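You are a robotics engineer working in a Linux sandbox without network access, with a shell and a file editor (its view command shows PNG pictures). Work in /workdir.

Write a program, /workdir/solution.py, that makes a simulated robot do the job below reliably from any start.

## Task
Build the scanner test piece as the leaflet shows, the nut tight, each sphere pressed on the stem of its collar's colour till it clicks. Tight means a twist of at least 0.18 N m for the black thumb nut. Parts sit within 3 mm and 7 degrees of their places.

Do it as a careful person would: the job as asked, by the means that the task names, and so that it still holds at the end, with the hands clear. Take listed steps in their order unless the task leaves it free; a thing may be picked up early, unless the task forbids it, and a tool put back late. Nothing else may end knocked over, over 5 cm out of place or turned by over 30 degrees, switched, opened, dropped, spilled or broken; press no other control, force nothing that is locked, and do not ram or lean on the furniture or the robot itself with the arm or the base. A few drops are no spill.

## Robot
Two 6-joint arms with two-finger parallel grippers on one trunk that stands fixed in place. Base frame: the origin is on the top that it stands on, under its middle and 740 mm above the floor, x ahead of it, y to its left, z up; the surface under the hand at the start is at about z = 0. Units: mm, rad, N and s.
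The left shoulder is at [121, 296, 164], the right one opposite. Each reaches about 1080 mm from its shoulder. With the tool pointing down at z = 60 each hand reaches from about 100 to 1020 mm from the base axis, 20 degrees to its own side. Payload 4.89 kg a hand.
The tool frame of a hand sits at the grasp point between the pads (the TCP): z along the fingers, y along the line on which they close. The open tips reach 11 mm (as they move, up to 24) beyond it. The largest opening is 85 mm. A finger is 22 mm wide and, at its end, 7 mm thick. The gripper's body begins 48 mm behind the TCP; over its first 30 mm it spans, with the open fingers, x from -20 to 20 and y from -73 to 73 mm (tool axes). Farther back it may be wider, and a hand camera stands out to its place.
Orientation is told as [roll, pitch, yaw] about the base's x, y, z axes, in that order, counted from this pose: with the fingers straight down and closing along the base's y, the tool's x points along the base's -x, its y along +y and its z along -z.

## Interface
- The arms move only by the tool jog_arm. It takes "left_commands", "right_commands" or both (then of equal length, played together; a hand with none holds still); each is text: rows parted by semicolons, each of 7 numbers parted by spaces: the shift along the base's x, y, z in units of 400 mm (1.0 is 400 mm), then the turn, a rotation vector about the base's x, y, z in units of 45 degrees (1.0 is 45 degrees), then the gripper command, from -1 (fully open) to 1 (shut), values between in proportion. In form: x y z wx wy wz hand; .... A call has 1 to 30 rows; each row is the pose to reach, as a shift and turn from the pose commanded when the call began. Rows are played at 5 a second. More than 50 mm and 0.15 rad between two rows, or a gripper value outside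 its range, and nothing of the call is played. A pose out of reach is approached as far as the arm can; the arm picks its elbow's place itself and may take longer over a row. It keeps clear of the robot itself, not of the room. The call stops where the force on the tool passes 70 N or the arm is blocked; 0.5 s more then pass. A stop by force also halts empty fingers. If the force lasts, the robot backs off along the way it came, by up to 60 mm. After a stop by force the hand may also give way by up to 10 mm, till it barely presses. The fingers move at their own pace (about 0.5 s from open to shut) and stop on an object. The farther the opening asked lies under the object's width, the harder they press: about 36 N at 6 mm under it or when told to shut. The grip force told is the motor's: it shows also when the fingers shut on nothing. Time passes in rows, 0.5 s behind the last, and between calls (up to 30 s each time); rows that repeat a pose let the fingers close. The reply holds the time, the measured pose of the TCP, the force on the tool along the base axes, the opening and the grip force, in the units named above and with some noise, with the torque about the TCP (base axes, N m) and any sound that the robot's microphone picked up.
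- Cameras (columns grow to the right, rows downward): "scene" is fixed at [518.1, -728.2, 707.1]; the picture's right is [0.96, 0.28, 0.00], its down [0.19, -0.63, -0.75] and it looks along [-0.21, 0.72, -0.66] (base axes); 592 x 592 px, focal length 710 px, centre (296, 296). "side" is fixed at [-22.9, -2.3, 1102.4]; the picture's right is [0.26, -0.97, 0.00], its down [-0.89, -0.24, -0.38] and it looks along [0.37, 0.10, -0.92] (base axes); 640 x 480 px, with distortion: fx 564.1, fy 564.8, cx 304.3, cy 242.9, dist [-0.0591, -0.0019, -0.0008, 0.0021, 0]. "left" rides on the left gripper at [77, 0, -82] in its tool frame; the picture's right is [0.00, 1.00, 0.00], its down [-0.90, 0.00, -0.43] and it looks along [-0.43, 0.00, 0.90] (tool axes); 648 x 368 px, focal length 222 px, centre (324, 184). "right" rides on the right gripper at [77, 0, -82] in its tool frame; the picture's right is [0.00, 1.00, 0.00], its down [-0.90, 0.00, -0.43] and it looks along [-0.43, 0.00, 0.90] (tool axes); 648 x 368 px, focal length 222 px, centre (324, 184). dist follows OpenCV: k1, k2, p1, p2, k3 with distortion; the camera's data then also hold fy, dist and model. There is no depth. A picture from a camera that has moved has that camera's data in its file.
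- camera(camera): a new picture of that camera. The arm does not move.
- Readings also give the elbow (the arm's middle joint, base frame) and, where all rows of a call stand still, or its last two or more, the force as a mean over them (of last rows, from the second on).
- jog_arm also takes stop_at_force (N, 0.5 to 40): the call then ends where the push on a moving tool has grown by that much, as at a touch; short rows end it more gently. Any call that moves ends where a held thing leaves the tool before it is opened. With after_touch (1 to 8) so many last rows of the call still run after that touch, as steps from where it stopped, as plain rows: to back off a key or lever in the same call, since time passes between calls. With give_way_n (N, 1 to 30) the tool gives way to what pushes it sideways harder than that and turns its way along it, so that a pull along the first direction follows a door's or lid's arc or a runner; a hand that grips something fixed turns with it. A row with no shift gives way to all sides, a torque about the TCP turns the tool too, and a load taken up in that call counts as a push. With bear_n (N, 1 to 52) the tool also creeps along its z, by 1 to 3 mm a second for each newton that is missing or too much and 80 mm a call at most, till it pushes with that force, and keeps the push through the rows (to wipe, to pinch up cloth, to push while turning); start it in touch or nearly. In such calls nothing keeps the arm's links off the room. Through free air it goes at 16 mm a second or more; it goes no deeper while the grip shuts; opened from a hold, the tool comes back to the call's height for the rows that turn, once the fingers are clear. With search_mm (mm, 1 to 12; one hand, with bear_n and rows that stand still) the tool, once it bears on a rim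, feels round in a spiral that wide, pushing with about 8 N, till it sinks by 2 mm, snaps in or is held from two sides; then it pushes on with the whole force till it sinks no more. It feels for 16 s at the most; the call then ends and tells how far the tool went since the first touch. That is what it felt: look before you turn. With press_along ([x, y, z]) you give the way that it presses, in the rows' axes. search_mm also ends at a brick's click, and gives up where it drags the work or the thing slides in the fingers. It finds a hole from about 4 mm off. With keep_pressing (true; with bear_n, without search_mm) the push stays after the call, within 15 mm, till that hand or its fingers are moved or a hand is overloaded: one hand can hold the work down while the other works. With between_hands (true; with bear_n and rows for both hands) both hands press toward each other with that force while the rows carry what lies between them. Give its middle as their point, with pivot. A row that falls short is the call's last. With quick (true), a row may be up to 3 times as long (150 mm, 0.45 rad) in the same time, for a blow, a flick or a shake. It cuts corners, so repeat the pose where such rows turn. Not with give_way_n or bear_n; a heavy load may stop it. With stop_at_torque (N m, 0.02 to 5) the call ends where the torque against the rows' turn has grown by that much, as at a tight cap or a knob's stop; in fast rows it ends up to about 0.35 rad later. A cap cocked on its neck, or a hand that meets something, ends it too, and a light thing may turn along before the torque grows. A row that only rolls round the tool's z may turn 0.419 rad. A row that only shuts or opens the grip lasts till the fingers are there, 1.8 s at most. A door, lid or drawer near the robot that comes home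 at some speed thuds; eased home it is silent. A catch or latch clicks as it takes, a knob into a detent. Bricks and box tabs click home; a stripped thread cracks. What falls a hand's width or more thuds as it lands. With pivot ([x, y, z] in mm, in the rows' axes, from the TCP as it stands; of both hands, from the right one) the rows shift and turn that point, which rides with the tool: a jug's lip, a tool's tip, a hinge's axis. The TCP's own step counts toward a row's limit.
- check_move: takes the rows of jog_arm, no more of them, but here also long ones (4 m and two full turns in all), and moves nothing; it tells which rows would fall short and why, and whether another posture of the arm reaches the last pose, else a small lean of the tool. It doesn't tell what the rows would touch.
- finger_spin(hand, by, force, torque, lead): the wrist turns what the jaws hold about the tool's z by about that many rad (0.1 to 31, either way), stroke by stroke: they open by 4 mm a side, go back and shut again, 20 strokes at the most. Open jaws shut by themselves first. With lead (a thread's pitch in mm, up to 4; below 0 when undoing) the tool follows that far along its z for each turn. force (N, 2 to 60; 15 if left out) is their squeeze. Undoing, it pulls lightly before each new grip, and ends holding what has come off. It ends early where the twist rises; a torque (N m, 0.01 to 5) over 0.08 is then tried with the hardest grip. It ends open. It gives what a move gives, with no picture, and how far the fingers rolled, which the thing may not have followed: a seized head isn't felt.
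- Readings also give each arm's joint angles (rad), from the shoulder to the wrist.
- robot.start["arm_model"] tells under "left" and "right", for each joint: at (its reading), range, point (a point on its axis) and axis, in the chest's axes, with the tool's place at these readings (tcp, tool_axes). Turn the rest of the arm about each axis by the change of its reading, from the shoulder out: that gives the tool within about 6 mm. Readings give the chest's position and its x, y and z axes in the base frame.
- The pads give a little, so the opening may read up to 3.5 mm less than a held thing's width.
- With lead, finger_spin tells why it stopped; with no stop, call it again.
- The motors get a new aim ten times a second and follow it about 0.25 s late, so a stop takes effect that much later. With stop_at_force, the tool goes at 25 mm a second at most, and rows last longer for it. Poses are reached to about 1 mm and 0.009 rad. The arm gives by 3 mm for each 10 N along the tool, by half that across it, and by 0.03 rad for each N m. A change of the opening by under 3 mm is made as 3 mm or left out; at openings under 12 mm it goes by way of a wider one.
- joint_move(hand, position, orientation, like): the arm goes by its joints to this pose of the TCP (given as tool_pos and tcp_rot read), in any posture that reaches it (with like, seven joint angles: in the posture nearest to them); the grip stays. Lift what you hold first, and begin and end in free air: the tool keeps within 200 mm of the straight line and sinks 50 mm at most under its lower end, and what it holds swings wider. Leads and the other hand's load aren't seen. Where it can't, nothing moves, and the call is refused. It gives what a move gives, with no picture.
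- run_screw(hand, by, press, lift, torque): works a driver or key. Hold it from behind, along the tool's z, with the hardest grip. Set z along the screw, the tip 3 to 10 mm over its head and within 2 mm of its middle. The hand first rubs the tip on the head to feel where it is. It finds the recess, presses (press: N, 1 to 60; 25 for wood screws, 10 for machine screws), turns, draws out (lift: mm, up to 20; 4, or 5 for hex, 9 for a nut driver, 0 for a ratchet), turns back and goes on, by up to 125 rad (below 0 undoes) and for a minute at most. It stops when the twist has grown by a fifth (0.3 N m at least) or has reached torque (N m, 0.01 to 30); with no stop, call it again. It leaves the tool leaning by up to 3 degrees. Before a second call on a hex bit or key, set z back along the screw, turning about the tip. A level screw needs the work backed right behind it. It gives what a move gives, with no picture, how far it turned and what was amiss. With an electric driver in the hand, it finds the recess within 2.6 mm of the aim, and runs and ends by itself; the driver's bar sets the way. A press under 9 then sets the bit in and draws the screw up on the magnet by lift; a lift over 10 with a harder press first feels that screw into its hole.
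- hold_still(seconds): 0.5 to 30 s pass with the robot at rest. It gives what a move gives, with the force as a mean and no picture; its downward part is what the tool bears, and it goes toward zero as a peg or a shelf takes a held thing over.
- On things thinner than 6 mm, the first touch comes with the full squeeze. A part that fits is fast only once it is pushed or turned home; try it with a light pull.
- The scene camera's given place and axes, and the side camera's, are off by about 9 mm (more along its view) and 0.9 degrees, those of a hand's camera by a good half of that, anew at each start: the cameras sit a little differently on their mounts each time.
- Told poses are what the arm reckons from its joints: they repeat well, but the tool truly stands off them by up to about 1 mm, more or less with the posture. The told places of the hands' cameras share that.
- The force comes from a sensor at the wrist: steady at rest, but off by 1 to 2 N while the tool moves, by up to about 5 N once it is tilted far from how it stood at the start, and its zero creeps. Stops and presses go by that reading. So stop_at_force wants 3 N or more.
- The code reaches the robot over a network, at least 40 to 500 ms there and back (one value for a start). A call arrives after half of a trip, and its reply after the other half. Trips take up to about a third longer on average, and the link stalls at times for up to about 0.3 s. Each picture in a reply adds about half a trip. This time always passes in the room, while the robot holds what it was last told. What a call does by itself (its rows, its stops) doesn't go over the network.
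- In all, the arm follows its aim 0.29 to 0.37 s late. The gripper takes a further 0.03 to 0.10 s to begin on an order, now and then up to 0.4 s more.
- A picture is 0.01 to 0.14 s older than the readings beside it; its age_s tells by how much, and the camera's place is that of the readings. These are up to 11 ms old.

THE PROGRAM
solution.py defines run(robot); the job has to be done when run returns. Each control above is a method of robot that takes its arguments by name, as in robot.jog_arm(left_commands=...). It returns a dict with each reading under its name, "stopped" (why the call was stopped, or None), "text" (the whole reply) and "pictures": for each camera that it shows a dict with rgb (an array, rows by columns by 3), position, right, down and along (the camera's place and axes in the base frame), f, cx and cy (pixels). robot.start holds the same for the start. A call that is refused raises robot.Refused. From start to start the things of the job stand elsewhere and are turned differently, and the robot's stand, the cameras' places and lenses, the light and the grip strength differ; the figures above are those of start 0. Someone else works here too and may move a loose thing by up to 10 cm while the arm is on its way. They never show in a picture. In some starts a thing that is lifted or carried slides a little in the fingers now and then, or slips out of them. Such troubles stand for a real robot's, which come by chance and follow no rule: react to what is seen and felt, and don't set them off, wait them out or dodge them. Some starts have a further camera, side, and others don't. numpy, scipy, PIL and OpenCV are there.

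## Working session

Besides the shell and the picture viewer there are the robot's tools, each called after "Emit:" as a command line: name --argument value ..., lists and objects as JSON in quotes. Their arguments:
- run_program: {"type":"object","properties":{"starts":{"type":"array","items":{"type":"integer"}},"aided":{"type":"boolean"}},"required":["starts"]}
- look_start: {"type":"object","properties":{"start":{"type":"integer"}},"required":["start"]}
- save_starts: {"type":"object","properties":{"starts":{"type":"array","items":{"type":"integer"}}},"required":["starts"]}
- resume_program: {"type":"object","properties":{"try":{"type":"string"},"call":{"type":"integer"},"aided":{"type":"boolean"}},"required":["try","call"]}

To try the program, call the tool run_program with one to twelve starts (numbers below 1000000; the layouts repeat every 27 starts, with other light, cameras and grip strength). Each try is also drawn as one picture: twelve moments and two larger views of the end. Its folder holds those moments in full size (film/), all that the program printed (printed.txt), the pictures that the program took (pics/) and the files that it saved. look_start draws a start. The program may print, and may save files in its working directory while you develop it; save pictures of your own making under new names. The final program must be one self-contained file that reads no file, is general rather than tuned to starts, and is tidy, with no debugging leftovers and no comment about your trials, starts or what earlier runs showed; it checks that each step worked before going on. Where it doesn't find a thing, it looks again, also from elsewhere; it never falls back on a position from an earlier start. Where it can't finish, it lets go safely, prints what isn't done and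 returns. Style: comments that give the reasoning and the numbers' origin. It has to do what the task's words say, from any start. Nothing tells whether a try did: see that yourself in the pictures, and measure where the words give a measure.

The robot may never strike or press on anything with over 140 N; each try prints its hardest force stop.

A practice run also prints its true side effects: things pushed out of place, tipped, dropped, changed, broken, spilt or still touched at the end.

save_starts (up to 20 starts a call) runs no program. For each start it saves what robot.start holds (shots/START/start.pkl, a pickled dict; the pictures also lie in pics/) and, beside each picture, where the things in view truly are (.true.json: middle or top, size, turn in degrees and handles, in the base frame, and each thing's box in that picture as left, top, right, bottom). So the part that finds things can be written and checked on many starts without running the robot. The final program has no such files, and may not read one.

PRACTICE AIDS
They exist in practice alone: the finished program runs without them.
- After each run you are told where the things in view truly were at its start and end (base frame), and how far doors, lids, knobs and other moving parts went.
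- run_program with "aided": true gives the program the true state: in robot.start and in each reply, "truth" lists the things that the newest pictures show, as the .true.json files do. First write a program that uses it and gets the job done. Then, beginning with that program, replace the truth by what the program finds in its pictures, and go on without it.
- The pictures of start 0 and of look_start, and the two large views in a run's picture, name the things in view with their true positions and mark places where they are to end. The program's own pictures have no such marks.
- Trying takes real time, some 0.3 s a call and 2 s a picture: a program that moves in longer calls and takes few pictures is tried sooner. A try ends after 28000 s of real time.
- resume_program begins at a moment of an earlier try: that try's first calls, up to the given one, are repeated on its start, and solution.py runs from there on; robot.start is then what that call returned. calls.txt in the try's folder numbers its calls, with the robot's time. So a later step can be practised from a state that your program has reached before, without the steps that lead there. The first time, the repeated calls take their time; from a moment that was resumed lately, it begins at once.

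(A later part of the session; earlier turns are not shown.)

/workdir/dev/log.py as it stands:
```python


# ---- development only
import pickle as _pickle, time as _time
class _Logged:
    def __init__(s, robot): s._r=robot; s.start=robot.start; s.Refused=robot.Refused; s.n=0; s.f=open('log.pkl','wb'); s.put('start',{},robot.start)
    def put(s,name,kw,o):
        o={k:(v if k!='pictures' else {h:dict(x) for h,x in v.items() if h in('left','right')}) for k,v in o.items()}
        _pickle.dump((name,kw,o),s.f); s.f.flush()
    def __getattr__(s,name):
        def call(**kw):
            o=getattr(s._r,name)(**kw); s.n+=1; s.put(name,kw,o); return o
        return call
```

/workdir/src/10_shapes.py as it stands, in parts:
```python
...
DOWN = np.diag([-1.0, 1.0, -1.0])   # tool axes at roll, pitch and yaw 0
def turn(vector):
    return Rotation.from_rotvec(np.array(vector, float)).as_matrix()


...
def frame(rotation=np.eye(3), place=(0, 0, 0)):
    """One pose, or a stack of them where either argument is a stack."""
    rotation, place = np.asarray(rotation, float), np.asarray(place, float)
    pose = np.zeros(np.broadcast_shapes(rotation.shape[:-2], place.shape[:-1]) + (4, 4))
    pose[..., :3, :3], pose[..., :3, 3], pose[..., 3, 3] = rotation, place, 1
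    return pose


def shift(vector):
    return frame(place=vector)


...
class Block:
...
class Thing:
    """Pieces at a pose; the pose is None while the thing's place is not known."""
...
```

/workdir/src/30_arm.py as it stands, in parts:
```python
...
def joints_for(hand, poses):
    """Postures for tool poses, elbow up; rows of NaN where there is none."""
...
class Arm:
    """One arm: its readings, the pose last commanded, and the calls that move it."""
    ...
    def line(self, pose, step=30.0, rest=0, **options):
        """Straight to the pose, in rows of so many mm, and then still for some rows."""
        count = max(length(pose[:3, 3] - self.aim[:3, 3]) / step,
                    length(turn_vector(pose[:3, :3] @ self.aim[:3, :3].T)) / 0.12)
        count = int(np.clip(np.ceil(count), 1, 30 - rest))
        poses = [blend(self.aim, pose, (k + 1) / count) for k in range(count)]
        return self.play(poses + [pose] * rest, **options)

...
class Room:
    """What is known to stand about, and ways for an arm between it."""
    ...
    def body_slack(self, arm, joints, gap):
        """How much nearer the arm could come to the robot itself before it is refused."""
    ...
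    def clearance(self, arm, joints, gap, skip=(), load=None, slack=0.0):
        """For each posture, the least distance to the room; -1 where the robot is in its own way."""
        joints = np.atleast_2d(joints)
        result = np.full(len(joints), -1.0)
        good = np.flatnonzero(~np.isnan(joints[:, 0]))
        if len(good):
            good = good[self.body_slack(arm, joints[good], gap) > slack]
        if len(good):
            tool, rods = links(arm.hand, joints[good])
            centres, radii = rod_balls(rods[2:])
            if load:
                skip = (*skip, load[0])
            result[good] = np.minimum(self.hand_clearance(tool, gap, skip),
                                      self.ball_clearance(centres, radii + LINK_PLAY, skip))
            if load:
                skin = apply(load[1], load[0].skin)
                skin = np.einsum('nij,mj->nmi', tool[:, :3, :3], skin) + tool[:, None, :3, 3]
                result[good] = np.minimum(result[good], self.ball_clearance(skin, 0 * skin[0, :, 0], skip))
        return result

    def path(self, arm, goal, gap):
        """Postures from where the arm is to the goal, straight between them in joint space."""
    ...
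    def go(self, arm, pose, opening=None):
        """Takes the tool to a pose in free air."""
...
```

View /workdir/v/a.png

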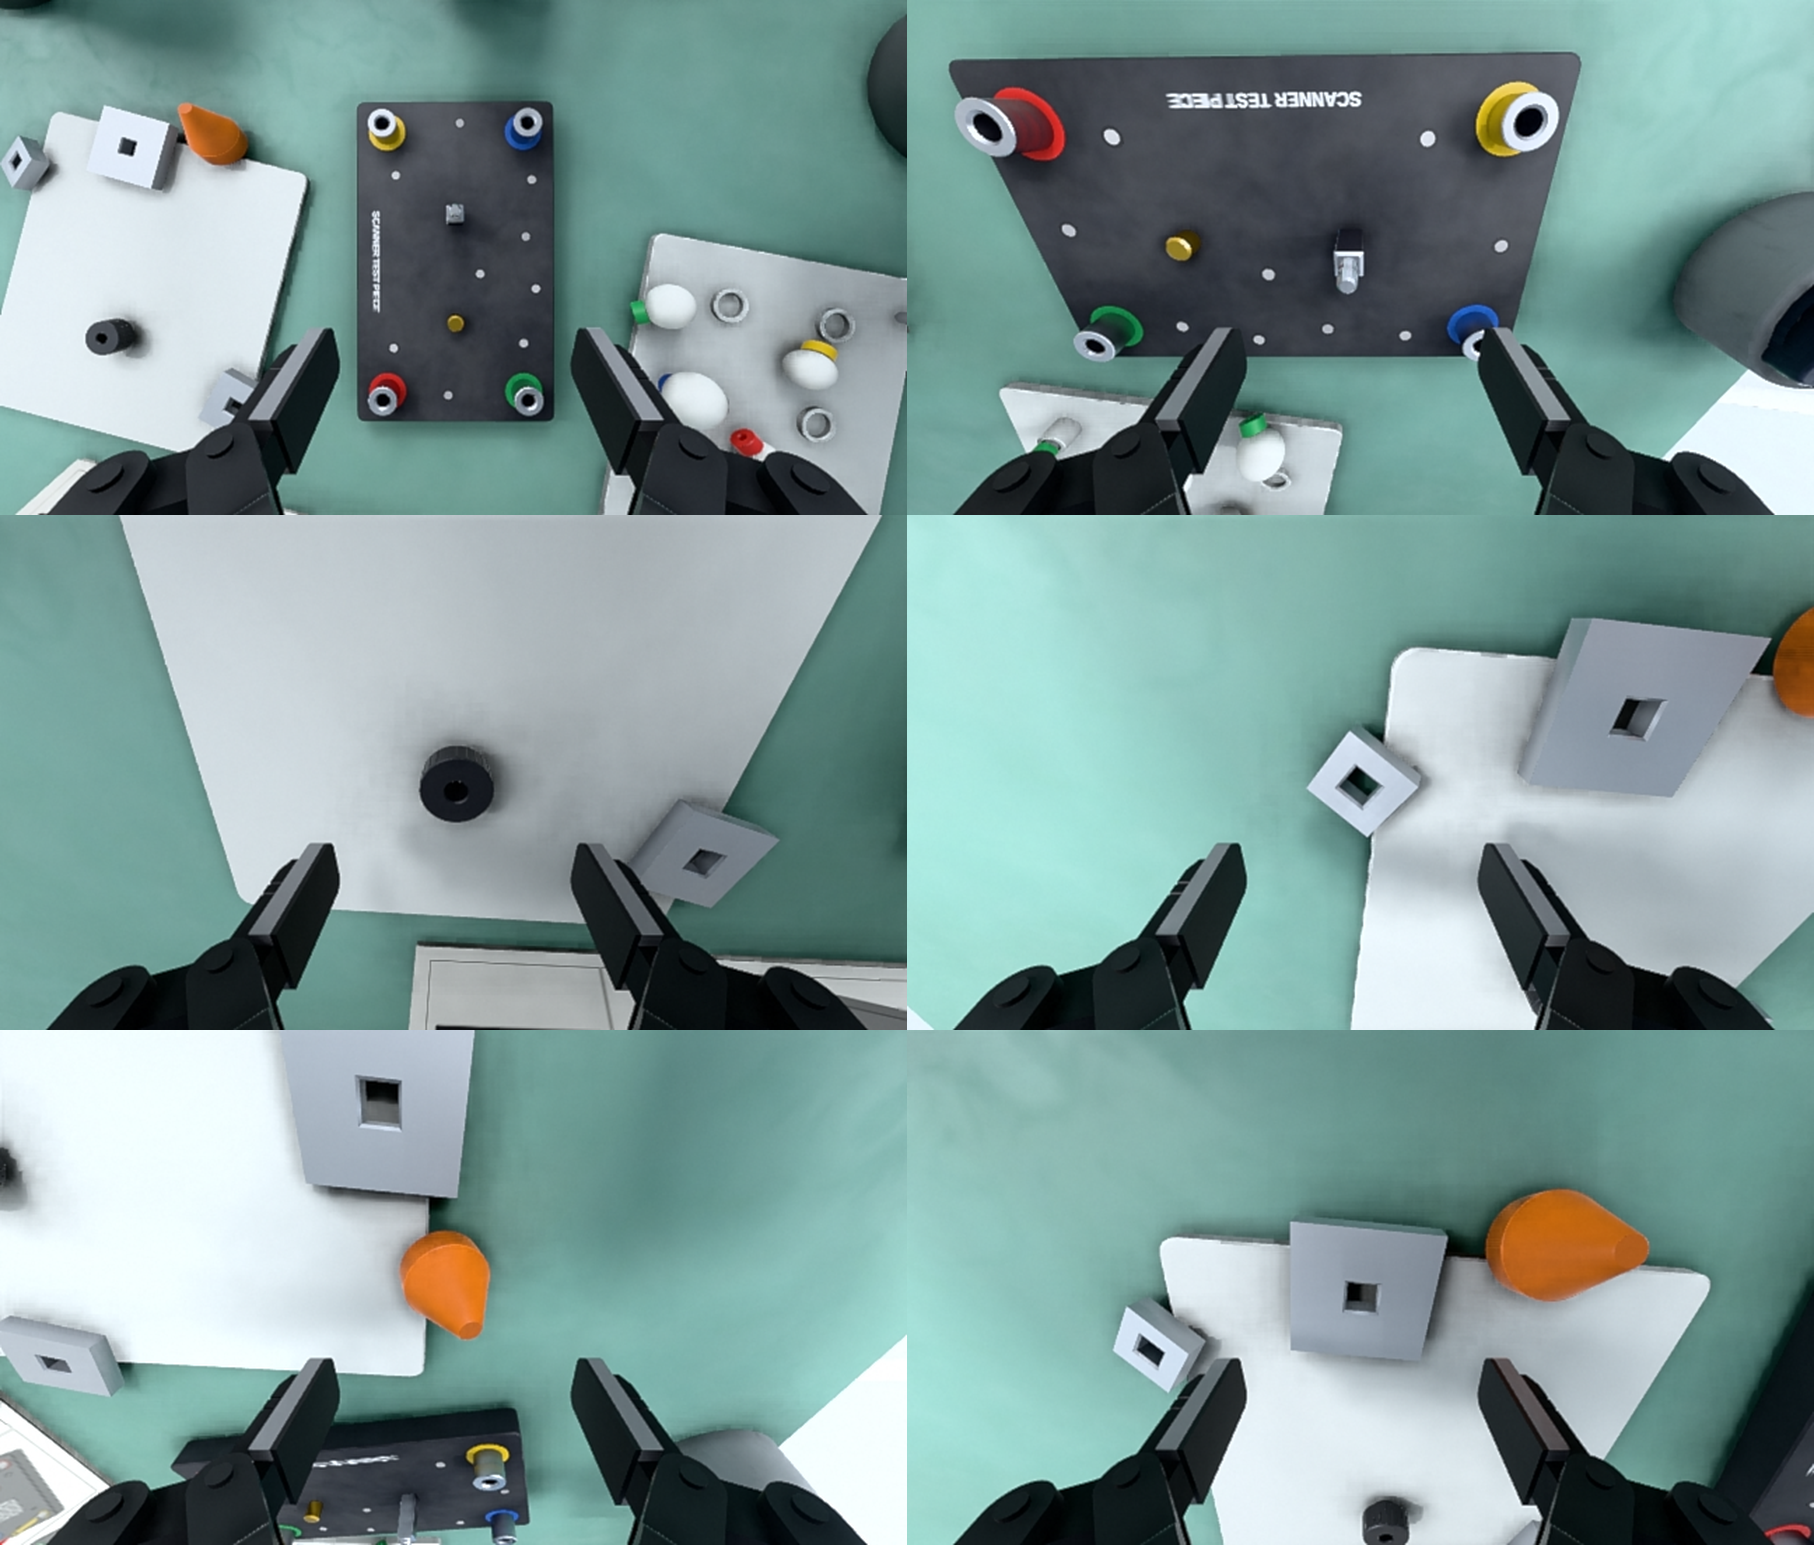

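View /workdir/v/b.png

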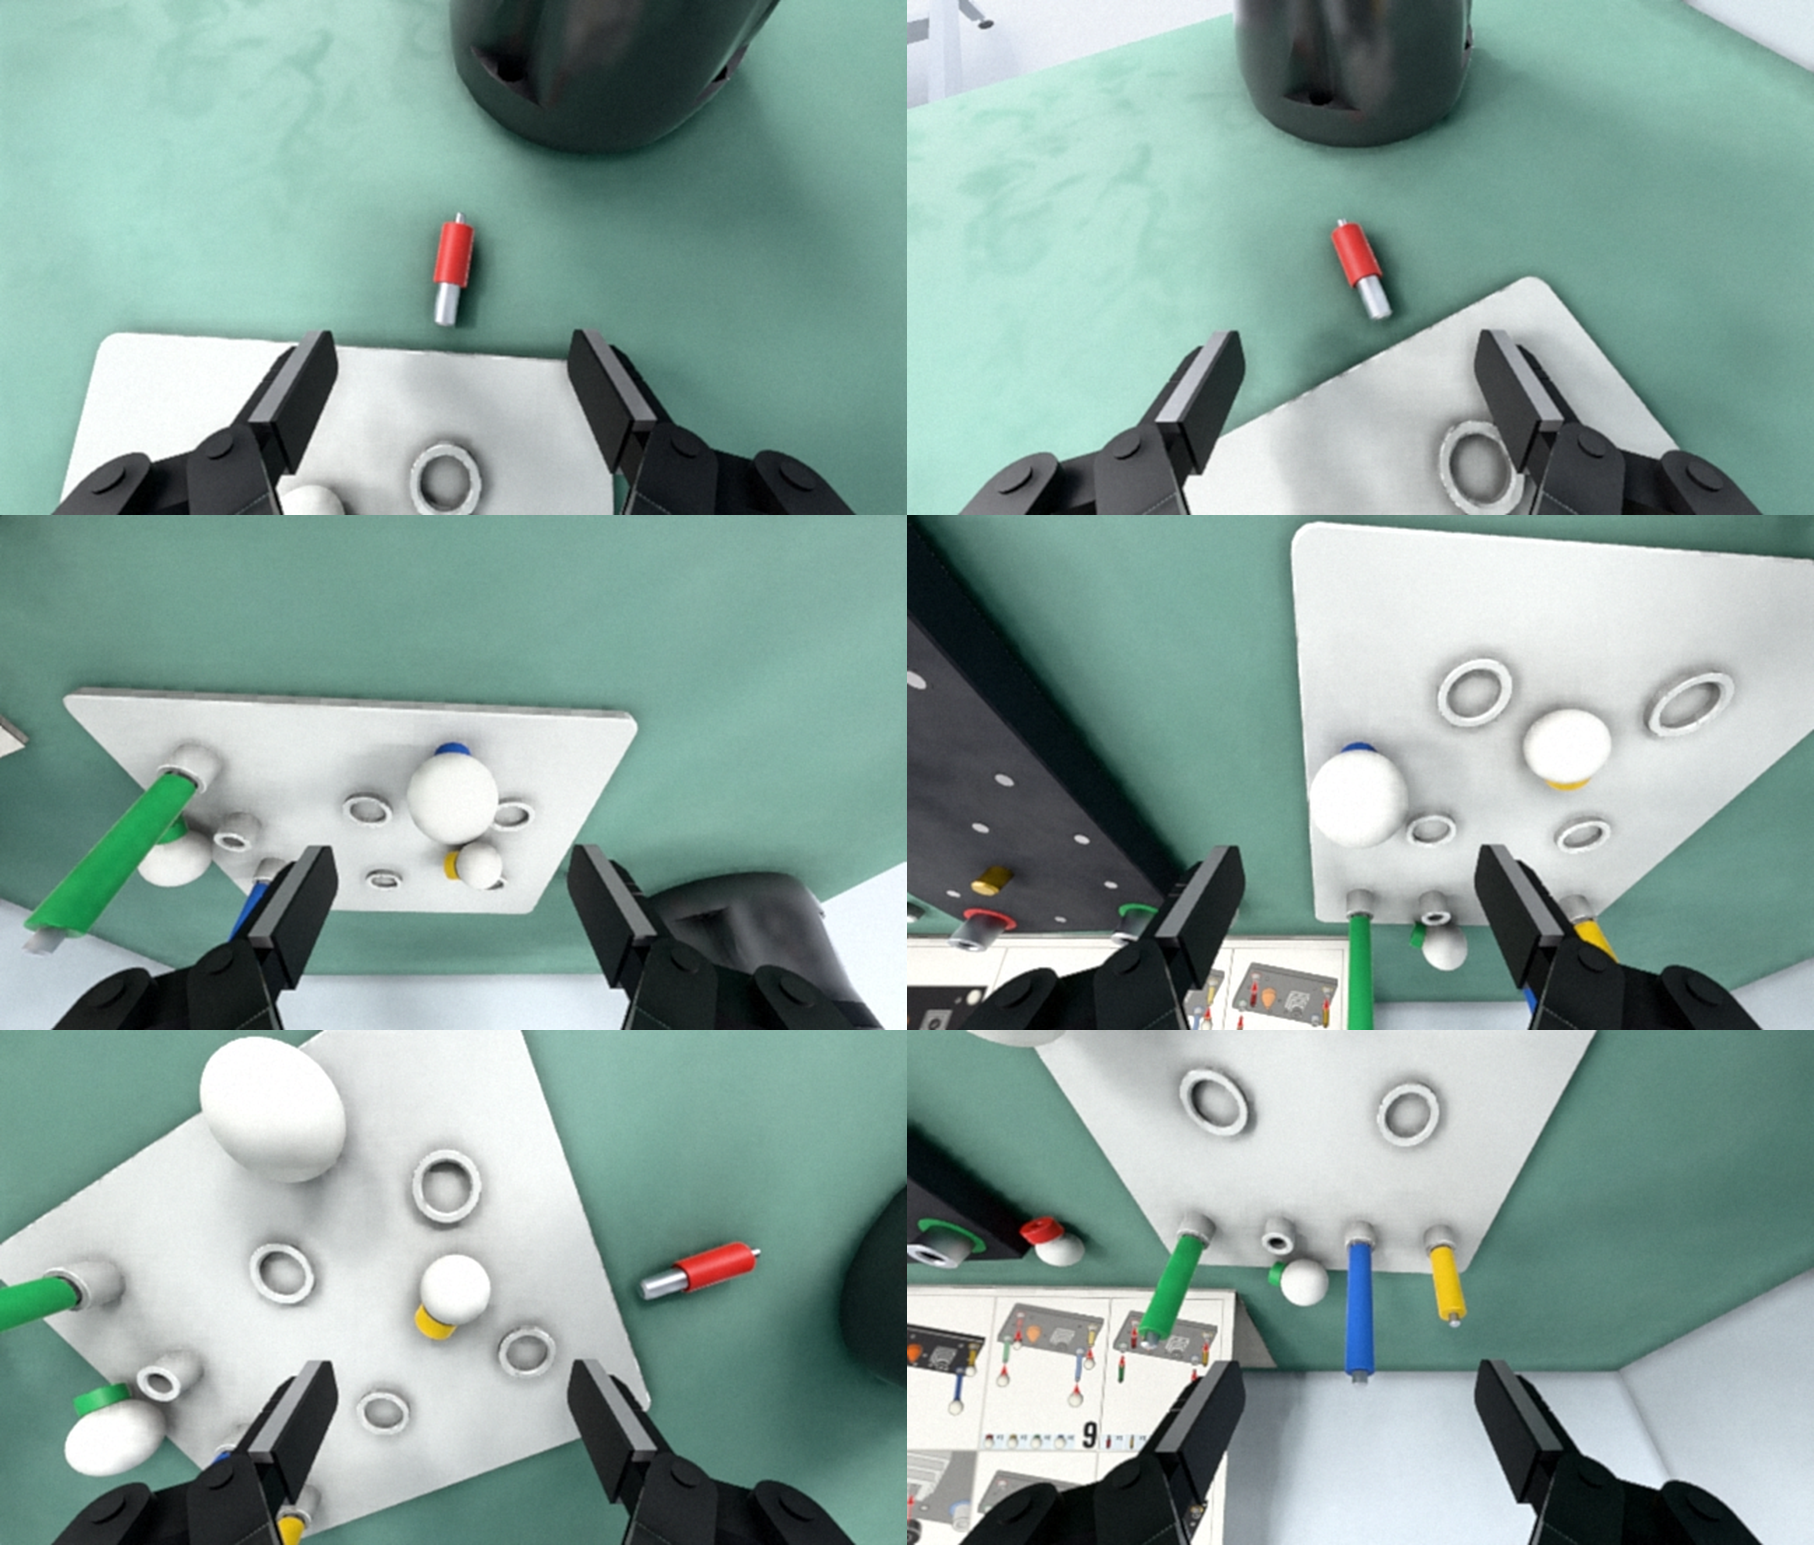

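```bash
cd /workdir && cat > dev/starts.py <<'E'
import pickle,json,glob,numpy as np
for s in range(0,40):
    d=pickle.load(open(f'shots/{s}/start.pkl','rb'))
    th={}
    for f in glob.glob(f'shots/{s}/pics/*.true.json'):
        for t in json.load(open(f))['things']: th[t['name']]=t
    print(s,d['left_tool_pos'],np.round(d['left_tcp_rot'],2),d['right_tool_pos'],np.round(d['right_tcp_rot'],2),th['test piece leaflet']['centre'][:2],th['yellow stem']['centre'][1]+314, d['chest position'])
print(d.keys()); print(d['pictures']['left'].keys())
E
python3 dev/starts.py; cat dev/base0.py | head -60
```

```text
0 [597.8, 535.8, 247.5] [0. 0. 0.] [559.4, -46.2, 336.9] [0. 0. 0.] [623.0, -72.0] 691.0 [-0.1, -0.1, 163.9]
1 [415.0, 465.1, 312.6] [0. 0. 0.] [384.6, 52.7, 323.5] [0. 0. 0.] [578.0, 47.0] 735.0 [-0.1, -0.1, 164.0]
2 [589.8, 361.9, 314.4] [0. 0. 0.] [607.7, -183.2, 280.1] [ 0.  0. -0.] [607.0, 3.0] 685.0 [-0.1, 0.1, 164.1]
3 [401.6, 508.5, 320.0] [ 0. -0.  0.] [388.5, -3.4, 353.1] [0. 0. 0.] [526.0, -2.0] 685.0 [-0.1, -0.0, 163.9]
4 [569.4, 518.3, 248.7] [0. 0. 0.] [387.7, 30.5, 336.5] [ 0.  0. -0.] [615.0, 146.0] 802.0 [-0.0, 0.1, 164.1]
5 [615.2, 427.2, 248.2] [0. 0. 0.] [549.9, -112.2, 250.4] [0. 0. 0.] [608.0, 99.0] 678.0 [0.0, -0.1, 164.1]
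6 [333.6, 513.9, 336.2] [0. 0. 0.] [474.4, 12.9, 334.2] [0. 0. 0.] [628.0, 76.0] 788.0 [0.0, 0.0, 164.0]
7 [579.8, 554.9, 262.2] [0. 0. 0.] [554.7, -81.3, 302.7] [ 0. -0.  0.] [613.0, 12.0] 735.0 [-0.0, 0.1, 163.9]
8 [275.2, 666.1, 343.9] [0. 0. 0.] [384.7, 56.2, 295.6] [ 0. -0.  0.] [563.0, -36.0] 735.0 [-0.1, -0.0, 164.0]
9 [426.7, 433.0, 249.7] [0. 0. 0.] [561.2, -21.8, 335.4] [0. 0. 0.] [569.0, 23.0] 735.0 [0.1, 0.1, 164.2]
10 [548.0, 542.4, 313.8] [0. 0. 0.] [551.9, -99.4, 287.2] [0. 0. 0.] [616.0, 87.0] 670.0 [0.1, -0.1, 164.1]
11 [503.9, 246.6, 301.3] [0. 0. 0.] [544.7, -133.3, 246.1] [-0.  0.  0.] [570.0, -25.0] 632.0 [0.0, -0.0, 164.0]
12 [494.3, 264.3, 313.2] [-0.  0.  0.] [551.9, -102.4, 270.5] [0. 0. 0.] [610.0, -29.0] 635.0 [0.1, 0.1, 163.9]
13 [454.5, 398.4, 263.2] [0. 0. 0.] [557.1, -69.9, 340.4] [ 0. -0.  0.] [568.0, 24.0] 678.0 [0.0, 0.0, 163.9]
14 [610.0, 357.8, 254.4] [0. 0. 0.] [591.9, -190.9, 265.2] [0. 0. 0.] [569.0, -119.0] 593.0 [0.1, -0.0, 164.0]
15 [551.1, 273.7, 279.5] [0. 0. 0.] [527.4, -191.7, 277.8] [0. 0. 0.] [626.0, -120.0] 604.0 [-0.1, 0.1, 164.0]
16 [529.4, 518.9, 336.6] [0. 0. 0.] [468.3, -76.6, 352.0] [0. 0. 0.] [571.0, 31.0] 685.0 [-0.0, -0.1, 164.1]
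17 [607.0, 389.2, 298.8] [0. 0. 0.] [548.6, -116.4, 330.8] [0. 0. 0.] [627.0, -58.0] 635.0 [-0.0, 0.0, 164.0]
18 [551.7, 470.9, 351.1] [0. 0. 0.] [558.0, -61.0, 264.3] [ 0. -0.  0.] [577.0, 20.0] 691.0 [-0.1, -0.0, 164.1]
19 [518.6, 213.3, 289.7] [0. 0. 0.] [540.1, -152.6, 271.1] [0. 0. 0.] [621.0, -91.0] 629.0 [0.1, 0.0, 164.0]
20 [618.5, 312.1, 291.0] [0. 0. 0.] [511.2, -231.3, 270.9] [ 0.  0. -0.] [564.0, -90.0] 583.0 [-0.2, 0.1, 164.1]
21 [497.9, 258.5, 275.6] [0. 0. 0.] [552.8, -95.0, 282.3] [ 0. -0.  0.] [580.0, -48.0] 633.0 [0.0, 0.1, 164.1]
22 [542.1, 435.7, 340.0] [0. 0. 0.] [556.6, -72.3, 281.7] [0. 0. 0.] [569.0, 26.0] 703.0 [0.1, -0.1, 164.1]
23 [584.3, 456.8, 322.5] [0. 0. 0.] [559.4, -37.6, 329.2] [0. 0. 0.] [608.0, 62.0] 685.0 [-0.1, 0.1, 164.0]
24 [580.7, 190.8, 323.7] [0. 0. 0.] [589.0, -254.8, 309.4] [0. 0. 0.] [616.0, -29.0] 590.0 [0.1, -0.1, 163.9]
25 [624.3, 340.1, 252.8] [ 0. -0.  0.] [593.5, -153.0, 248.9] [0. 0. 0.] [626.0, -11.0] 626.0 [-0.0, 0.0, 163.9]
26 [631.7, 461.0, 340.4] [0. 0. 0.] [617.0, -205.3, 307.2] [0. 0. 0.] [619.0, -12.0] 683.0 [-0.1, -0.1, 163.9]
27 [583.2, 408.7, 349.2] [0. 0. 0.] [560.0, -32.9, 256.5] [0. 0. 0.] [623.0, -72.0] 691.0 [-0.1, 0.1, 164.1]
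28 [154.5, 660.2, 326.4] [0. 0. 0.] [473.2, 38.6, 272.3] [0. 0. 0.] [578.0, 47.0] 735.0 [0.1, 0.0, 164.0]
29 [490.3, 271.4, 319.1] [0. 0. 0.] [545.0, -132.4, 310.2] [0. 0. 0.] [607.0, 3.0] 685.0 [-0.0, 0.1, 164.1]
30 [416.4, 495.6, 299.7] [0. 0. 0.] [561.3, -13.8, 336.2] [0. 0. 0.] [526.0, -2.0] 685.0 [0.0, -0.1, 164.1]
31 [392.7, 483.4, 307.2] [0. 0. 0.] [560.9, -6.8, 317.3] [-0. -0.  0.] [615.0, 146.0] 802.0 [0.0, -0.1, 164.1]
32 [621.0, 374.8, 310.8] [0. 0. 0.] [566.3, -192.6, 273.4] [0. 0. 0.] [608.0, 99.0] 678.0 [0.1, 0.1, 164.0]
33 [449.8, 552.3, 302.9] [0. 0. 0.] [475.0, 10.0, 295.8] [0. 0. 0.] [628.0, 76.0] 788.0 [0.0, -0.0, 164.0]
34 [554.1, 513.4, 321.4] [0. 0. 0.] [557.4, -64.4, 255.0] [0. 0. 0.] [613.0, 11.0] 735.0 [0.0, 0.0, 164.0]
35 [435.5, 524.0, 335.4] [0. 0. 0.] [474.9, 5.3, 257.4] [ 0.   -0.    0.01] [563.0, -36.0] 735.0 [-0.1, 0.0, 164.1]
36 [398.3, 465.6, 340.6] [0. 0. 0.] [473.9, 35.8, 280.1] [ 0. -0.  0.] [569.0, 23.0] 735.0 [0.0, 0.1, 164.0]
37 [523.0, 434.4, 275.2] [-0.  0.  0.] [466.2, -90.2, 349.9] [0. 0. 0.] [616.0, 87.0] 670.0 [-0.1, -0.0, 164.0]
38 [598.6, 249.6, 324.0] [0. 0. 0.] [566.3, -198.3, 327.8] [0. 0. 0.] [570.0, -25.0] 632.0 [-0.0, 0.0, 164.1]
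39 [599.0, 471.1, 273.6] [0. 0. 0.] [553.4, -88.5, 317.4] [-0.  0.  0.] [610.0, -29.0] 635.0 [-0.2, -0.1, 164.0]
dict_keys(['stopped', 'text', 'time_s', 'left_tool_pos', 'left_tcp_rot', 'left_contact_force', 'left_wrist_torque', 'left_finger_gap', 'left_grip_force', 'left_joint angles', 'left_elbow', 'right_tool_pos', 'right_tcp_rot', 'right_contact_force', 'right_wrist_torque', 'right_finger_gap', 'right_grip_force', 'right_joint angles', 'right_elbow', 'chest position', 'chest axes', 'pictures', 'arm_model'])
dict_keys(['position', 'right', 'down', 'along', 'f', 'cx', 'cy', 'age_s', 'rgb'])
import numpy as np, time, pickle
from scipy.spatial.transform import Rotation as Rot
from PIL import Image
DOWN = np.diag([-1.0, 1.0, -1.0])
def rv(v): return Rot.from_rotvec(np.asarray(v,float)).as_matrix()
def rpy2R(r): return Rot.from_euler('xyz', r).as_matrix() @ DOWN
def R2rpy(R): return Rot.from_matrix(R @ DOWN.T).as_euler('xyz')
def pose(yaw=0,pitch=0,roll=0): return rpy2R(np.radians([roll,pitch,yaw]))
class Arm:
    def __init__(s, robot, h):
        s.r=robot; s.h=h; s.g=-1.0; s.read(robot.start); s.sync()
    def read(s,o):
        s.o=o; s.p=np.array(o[s.h+'_tool_pos'],float); s.R=rpy2R(o[s.h+'_tcp_rot']); s.F=np.array(o[s.h+'_contact_force']); s.gap=o[s.h+'_finger_gap']
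    def sync(s): s.cp=s.p.copy(); s.cR=s.R.copy()
    def rows(s,p,R,g,step,n=None):
        d=np.asarray(p,float)-s.cp; w=Rot.from_matrix(R@s.cR.T).as_rotvec()
        n=n or max(1,int(np.ceil(max(np.linalg.norm(d)/step,np.linalg.norm(w)/0.14))))
        return [np.r_[d*k/n/400,w*k/n/(np.pi/4),g] for k in range(1,n+1)]
    def go(s,p=None,R=None,gap=None,step=45,hold=0,v=False,**kw):
        p=s.cp if p is None else np.asarray(p,float); R=s.cR if R is None else R
        if gap is not None: s.g=float(np.clip(1-2*gap/85,-1,1))
        rows=s.rows(p,R,s.g,step); rows+= [rows[-1]]*hold
        t=time.time()
        o=s.r.jog_arm(**{s.h+'_commands':';'.join(' '.join('%.5f'%x for x in r) for r in rows)},**kw)
        s.read(o)
        if o['stopped'] or kw: s.sync()
        else: s.cp=p.copy(); s.cR=R.copy()
        print(s.h,'t',o['time_s'],'to',np.round(p,1),'at',s.p,np.round(np.degrees(R2rpy(s.R)),1),'F',s.F,'gap',s.gap,'stop',o['stopped'],list(o['pictures']),'%.1fs'%(time.time()-t))
        if v: print(o['text'])
        return o
    def shot(s,name):
        o=s.r.camera(camera=s.h); P=o['pictures'][s.h]
        pickle.dump({k:(v if k!='pictures' else {h:dict(x) for h,x in v.items()}) for k,v in o.items()},open(name+'.pkl','wb'))
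        return P
    def look(s,target,dist,yaw,el):
        # camera looks at target, from direction of elevation el (90 = straight down)
        R=pose(yaw,-(90-el-25.5))
        al=R@np.array([-0.4305,0,0.9026]); c=np.asarray(target)-al*dist
        return c-R@np.array([77,0,-82.]),R
```

```bash
cd /workdir && sed -i 's/For each posture, the least distance to the room; -1 where the robot is in its own way./For each posture, the least distance to the room; -inf where the robot is in its own way./; s/result = np.full(len(joints), -1.0)/result = np.full(len(joints), -np.inf)/' src/30_arm.py && cat > dev/survey_exp.py <<'E'

CAM=frame(np.c_[Y,(-0.9026,0,-0.4305),(-0.4305,0,0.9026)],(77,0,-82))
def station(x,y,z,yaw,pitch):
    R=turn(np.radians(yaw)*Z)@turn(np.radians(pitch)*Y)@DOWN
    return frame(R,np.array([x,y,z])-R@CAM[:3,3])
def run(robot):
    import time
    robot=_Logged(robot)
    arms={h:Arm(robot,h) for h in ('left','right')}
    room=Room(arms)
    room.walls=np.array([645.,580.])
    room.things=[Thing('unseen',[Block(400,700,0,125,at=(300,0))],np.eye(4)),
                 Thing('leaflet',[Block(85,360,0,306,at=(85,0))],frame(turn(np.radians(30)*Y),(425,0,0)))]
    t=time.time()
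    for h,s in (('left',1),('right',-1)):
        a=arms[h]
        if a.aim[2,3]<320: a.line(shift((320-a.aim[2,3])*Z)@a.aim)
        room.go(a,frame(DOWN,(340,s*430,300)))
    for h,s in (('left',1),('right',-1)):
        a=arms[h]
        for x,y,z,yaw,pitch in [(330,400,290,0,0),(330,130,290,0,0),(330,-20,270,-90,0),(280,60,270,90,10),(210,170,290,0,25.5),(250,390,290,0,25.5)]:
            room.go(a,station(x,s*y,z,s*yaw,pitch))
            robot.camera(camera=h)
            print(h,x,y,np.round(a.tool[:3,3]-a.aim[:3,3],1),round(time.time()-t,1))
        room.go(a,frame(DOWN,(340,s*430,300)))
E
cat src/10_shapes.py src/30_arm.py dev/survey_exp.py dev/log.py > solution.py
cat > dev/fake.py <<'E'
"""Kinematic stand-in for the robot: plays rows exactly, to try planning offline."""
import pickle,numpy as np
from scipy.spatial.transform import Rotation
class Refused(Exception): pass
class Fake:
    Refused=Refused
    def __init__(s,S,start):
        s.S=S; s.start=pickle.load(open(f'/workdir/shots/{start}/start.pkl','rb')); s.o={k:v for k,v in s.start.items() if k!='pictures'}; s.rows=0
    def jog_arm(s,**kw):
        S=s.S
        for h in ('left','right'):
            if h+'_commands' not in kw: continue
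            r=np.array([[float(x) for x in row.split()] for row in kw[h+'_commands'].split(';')]); assert len(r)<=30
            s.rows+=len(r)+4
            R=Rotation.from_euler('xyz',s.o[h+'_tcp_rot']).as_matrix()
            d=np.diff(np.vstack([np.zeros(3),r[:,:3]*400]),axis=0); assert np.linalg.norm(d,axis=1).max()<=50
            Rs=Rotation.from_rotvec(np.vstack([np.zeros(3),r[:,3:6]*np.pi/4])); assert (Rs[1:]*Rs[:-1].inv()).magnitude().max()<=0.15
            R=Rs[-1].as_matrix()@R; p=s.o[h+'_tool_pos']+r[-1,:3]*400
            q=S.joints_for(h,S.frame(R@S.DOWN,p))[0]
            s.o[h+'_tool_pos']=p; s.o[h+'_tcp_rot']=Rotation.from_matrix(R).as_euler('xyz'); s.o[h+'_joint angles']=np.insert(q,2,0); s.o[h+'_finger_gap']=(1-r[-1,6])*42.5
        return dict(s.o)
    def camera(s,camera): return {'pictures':{}}
E
cat > dev/t1.py <<'E'
import sys,time,os; sys.path[:0]=['/workdir','/workdir/dev']; os.chdir('/tmp')
import solution as S, fake, io, contextlib
for st in range(40):
    r=fake.Fake(S,st); t=time.time()
    try:
        with contextlib.redirect_stdout(io.StringIO()): S.run(r)
        print(st,r.rows,round(time.time()-t,1))
    except Exception as e: print(st,repr(e))
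E
python3 dev/t1.py
```

```text
0 Trouble('no clear way for the arm')
1 Trouble('no clear way for the arm')
2 Trouble('no clear way for the arm')
3 Trouble('no clear way for the arm')
4 Trouble('no clear way for the arm')
5 Trouble('no clear way for the arm')
6 Trouble('no clear way for the arm')
7 Trouble('no clear way for the arm')
8 Trouble('no clear way for the arm')
9 Trouble('no clear way for the arm')
10 Trouble('no clear way for the arm')
11 Trouble('no clear way for the arm')
12 Trouble('no clear way for the arm')
13 Trouble('no clear way for the arm')
14 Trouble('no clear way for the arm')
15 Trouble('no clear way for the arm')
16 Trouble('no clear way for the arm')
17 Trouble('no clear way for the arm')
18 Trouble('no clear way for the arm')
19 Trouble('no clear way for the arm')
20 Trouble('no clear way for the arm')
21 Trouble('no clear way for the arm')
22 Trouble('no clear way for the arm')
23 Trouble('no clear way for the arm')
24 Trouble('no clear way for the arm')
25 Trouble('no clear way for the arm')
26 Trouble('no clear way for the arm')
27 Trouble('no clear way for the arm')
28 Trouble('no clear way for the arm')
29 Trouble('no clear way for the arm')
30 Trouble('no clear way for the arm')
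31 Trouble('no clear way for the arm')
32 Trouble('no clear way for the arm')
33 Trouble('no clear way for the arm')
34 Trouble('no clear way for the arm')
35 Trouble('no clear way for the arm')
36 Trouble('no clear way for the arm')
37 Trouble('no clear way for the arm')
38 Trouble('no clear way for the arm')
39 Trouble('no clear way for the arm')
```

```bash
cd /workdir && cat > dev/t2.py <<'E'
import sys,time,os; sys.path[:0]=['/workdir','/workdir/dev']; os.chdir('/tmp')
import solution as S, fake, numpy as np
from solution import *
r=fake.Fake(S,0)
arms={h:Arm(r,h) for h in ('left','right')}
room=Room(arms); room.walls=np.array([645.,580.])
room.things=[Thing('unseen',[Block(400,700,0,125,at=(300,0))],np.eye(4)),
             Thing('leaflet',[Block(85,360,0,306,at=(85,0))],frame(turn(np.radians(30)*Y),(425,0,0)))]
for h,s in (('left',1),('right',-1)):
    arms[h].joints=joints_for(h,frame(DOWN,(340,s*430,300)))[0]
for h,s in (('left',1),('right',-1)):
    a=arms[h]
    print(room.clearance(a,a.joints,85),room.body_slack(a,a.joints[None],85))
    for x,y,z,yaw,pitch in [(330,400,290,0,0),(330,130,290,0,0),(330,-20,270,-90,0),(280,60,270,90,10),(210,170,290,0,25.5),(250,390,290,0,25.5)]:
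        q=joints_for(h,station(x,s*y,z,s*yaw,pitch))
        print(h,x,y,np.round(q[0],2),room.clearance(a,q,85),room.body_slack(a,q,85))
E
python3 dev/t2.py
```

```text
[-23.] [58.64298808]
left 330 400 [-0.34 -0.38  2.23  1.85  1.57 -0.34] [-23.] [74.41197562]
left 330 130 [ 0.4  -0.08  2.01  1.93  1.57  0.4 ] [-23.] [74.41197562]
left 330 -20 [ 0.86  0.25  1.71  1.95  1.57 -0.71] [-23.] [74.41197562]
left 280 60 [ 0.45 -0.36  2.34  2.06  1.41  2.03] [-23.] [79.32441848]
left 210 170 [ 0.36 -0.24  2.16  1.5   1.42  0.32] [-23.] [79.13078634]
left 250 390 [-0.33 -0.4   2.26  1.44  1.71 -0.3 ] [-23.] [69.93056842]
[-23.] [58.64298808]
right 330 400 [-0.34 -0.38  2.23  1.85  1.57 -0.34] [-23.] [74.41197562]
right 330 130 [ 0.4  -0.08  2.01  1.93  1.57  0.4 ] [-23.] [74.41197562]
right 330 -20 [ 0.86  0.25  1.71  1.95  1.57 -0.71] [-23.] [74.41197562]
right 280 60 [ 0.45 -0.36  2.34  2.06  1.41  2.03] [-23.] [79.32441848]
right 210 170 [ 0.36 -0.24  2.16  1.5   1.42  0.32] [-23.] [79.13078634]
right 250 390 [-0.33 -0.4   2.26  1.44  1.71 -0.3 ] [-23.] [69.93056842]
```

```bash
cd /workdir && sed -i 's/Block(400,700,0,125,at=(300,0))/Block(250,700,0,125,at=(450,0))/' dev/survey_exp.py && cat src/10_shapes.py src/30_arm.py dev/survey_exp.py dev/log.py > solution.py && python3 dev/t1.py | tr '\n' ';'
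```

```text
0 259 1.0;1 253 0.9;2 271 1.3;3 247 1.0;4 258 1.0;5 268 1.0;6 248 0.9;7 262 1.0;8 257 1.0;9 255 1.0;10 260 1.0;11 260 1.0;12 260 0.9;13 259 1.1;14 262 1.0;15 264 1.2;16 249 1.0;17 255 1.0;18 256 1.0;19 261 1.0;20 259 1.0;21 261 1.0;22 260 1.2;23 255 1.2;24 258 1.2;25 265 1.0;26 255 0.9;27 270 1.2;28 260 1.0;29 258 1.0;30 257 1.2;31 258 1.0;32 260 1.0;33 259 0.9;34 257 0.9;35 256 1.0;36 254 1.0;37 257 1.1;38 254 1.2;39 264 1.0;
```

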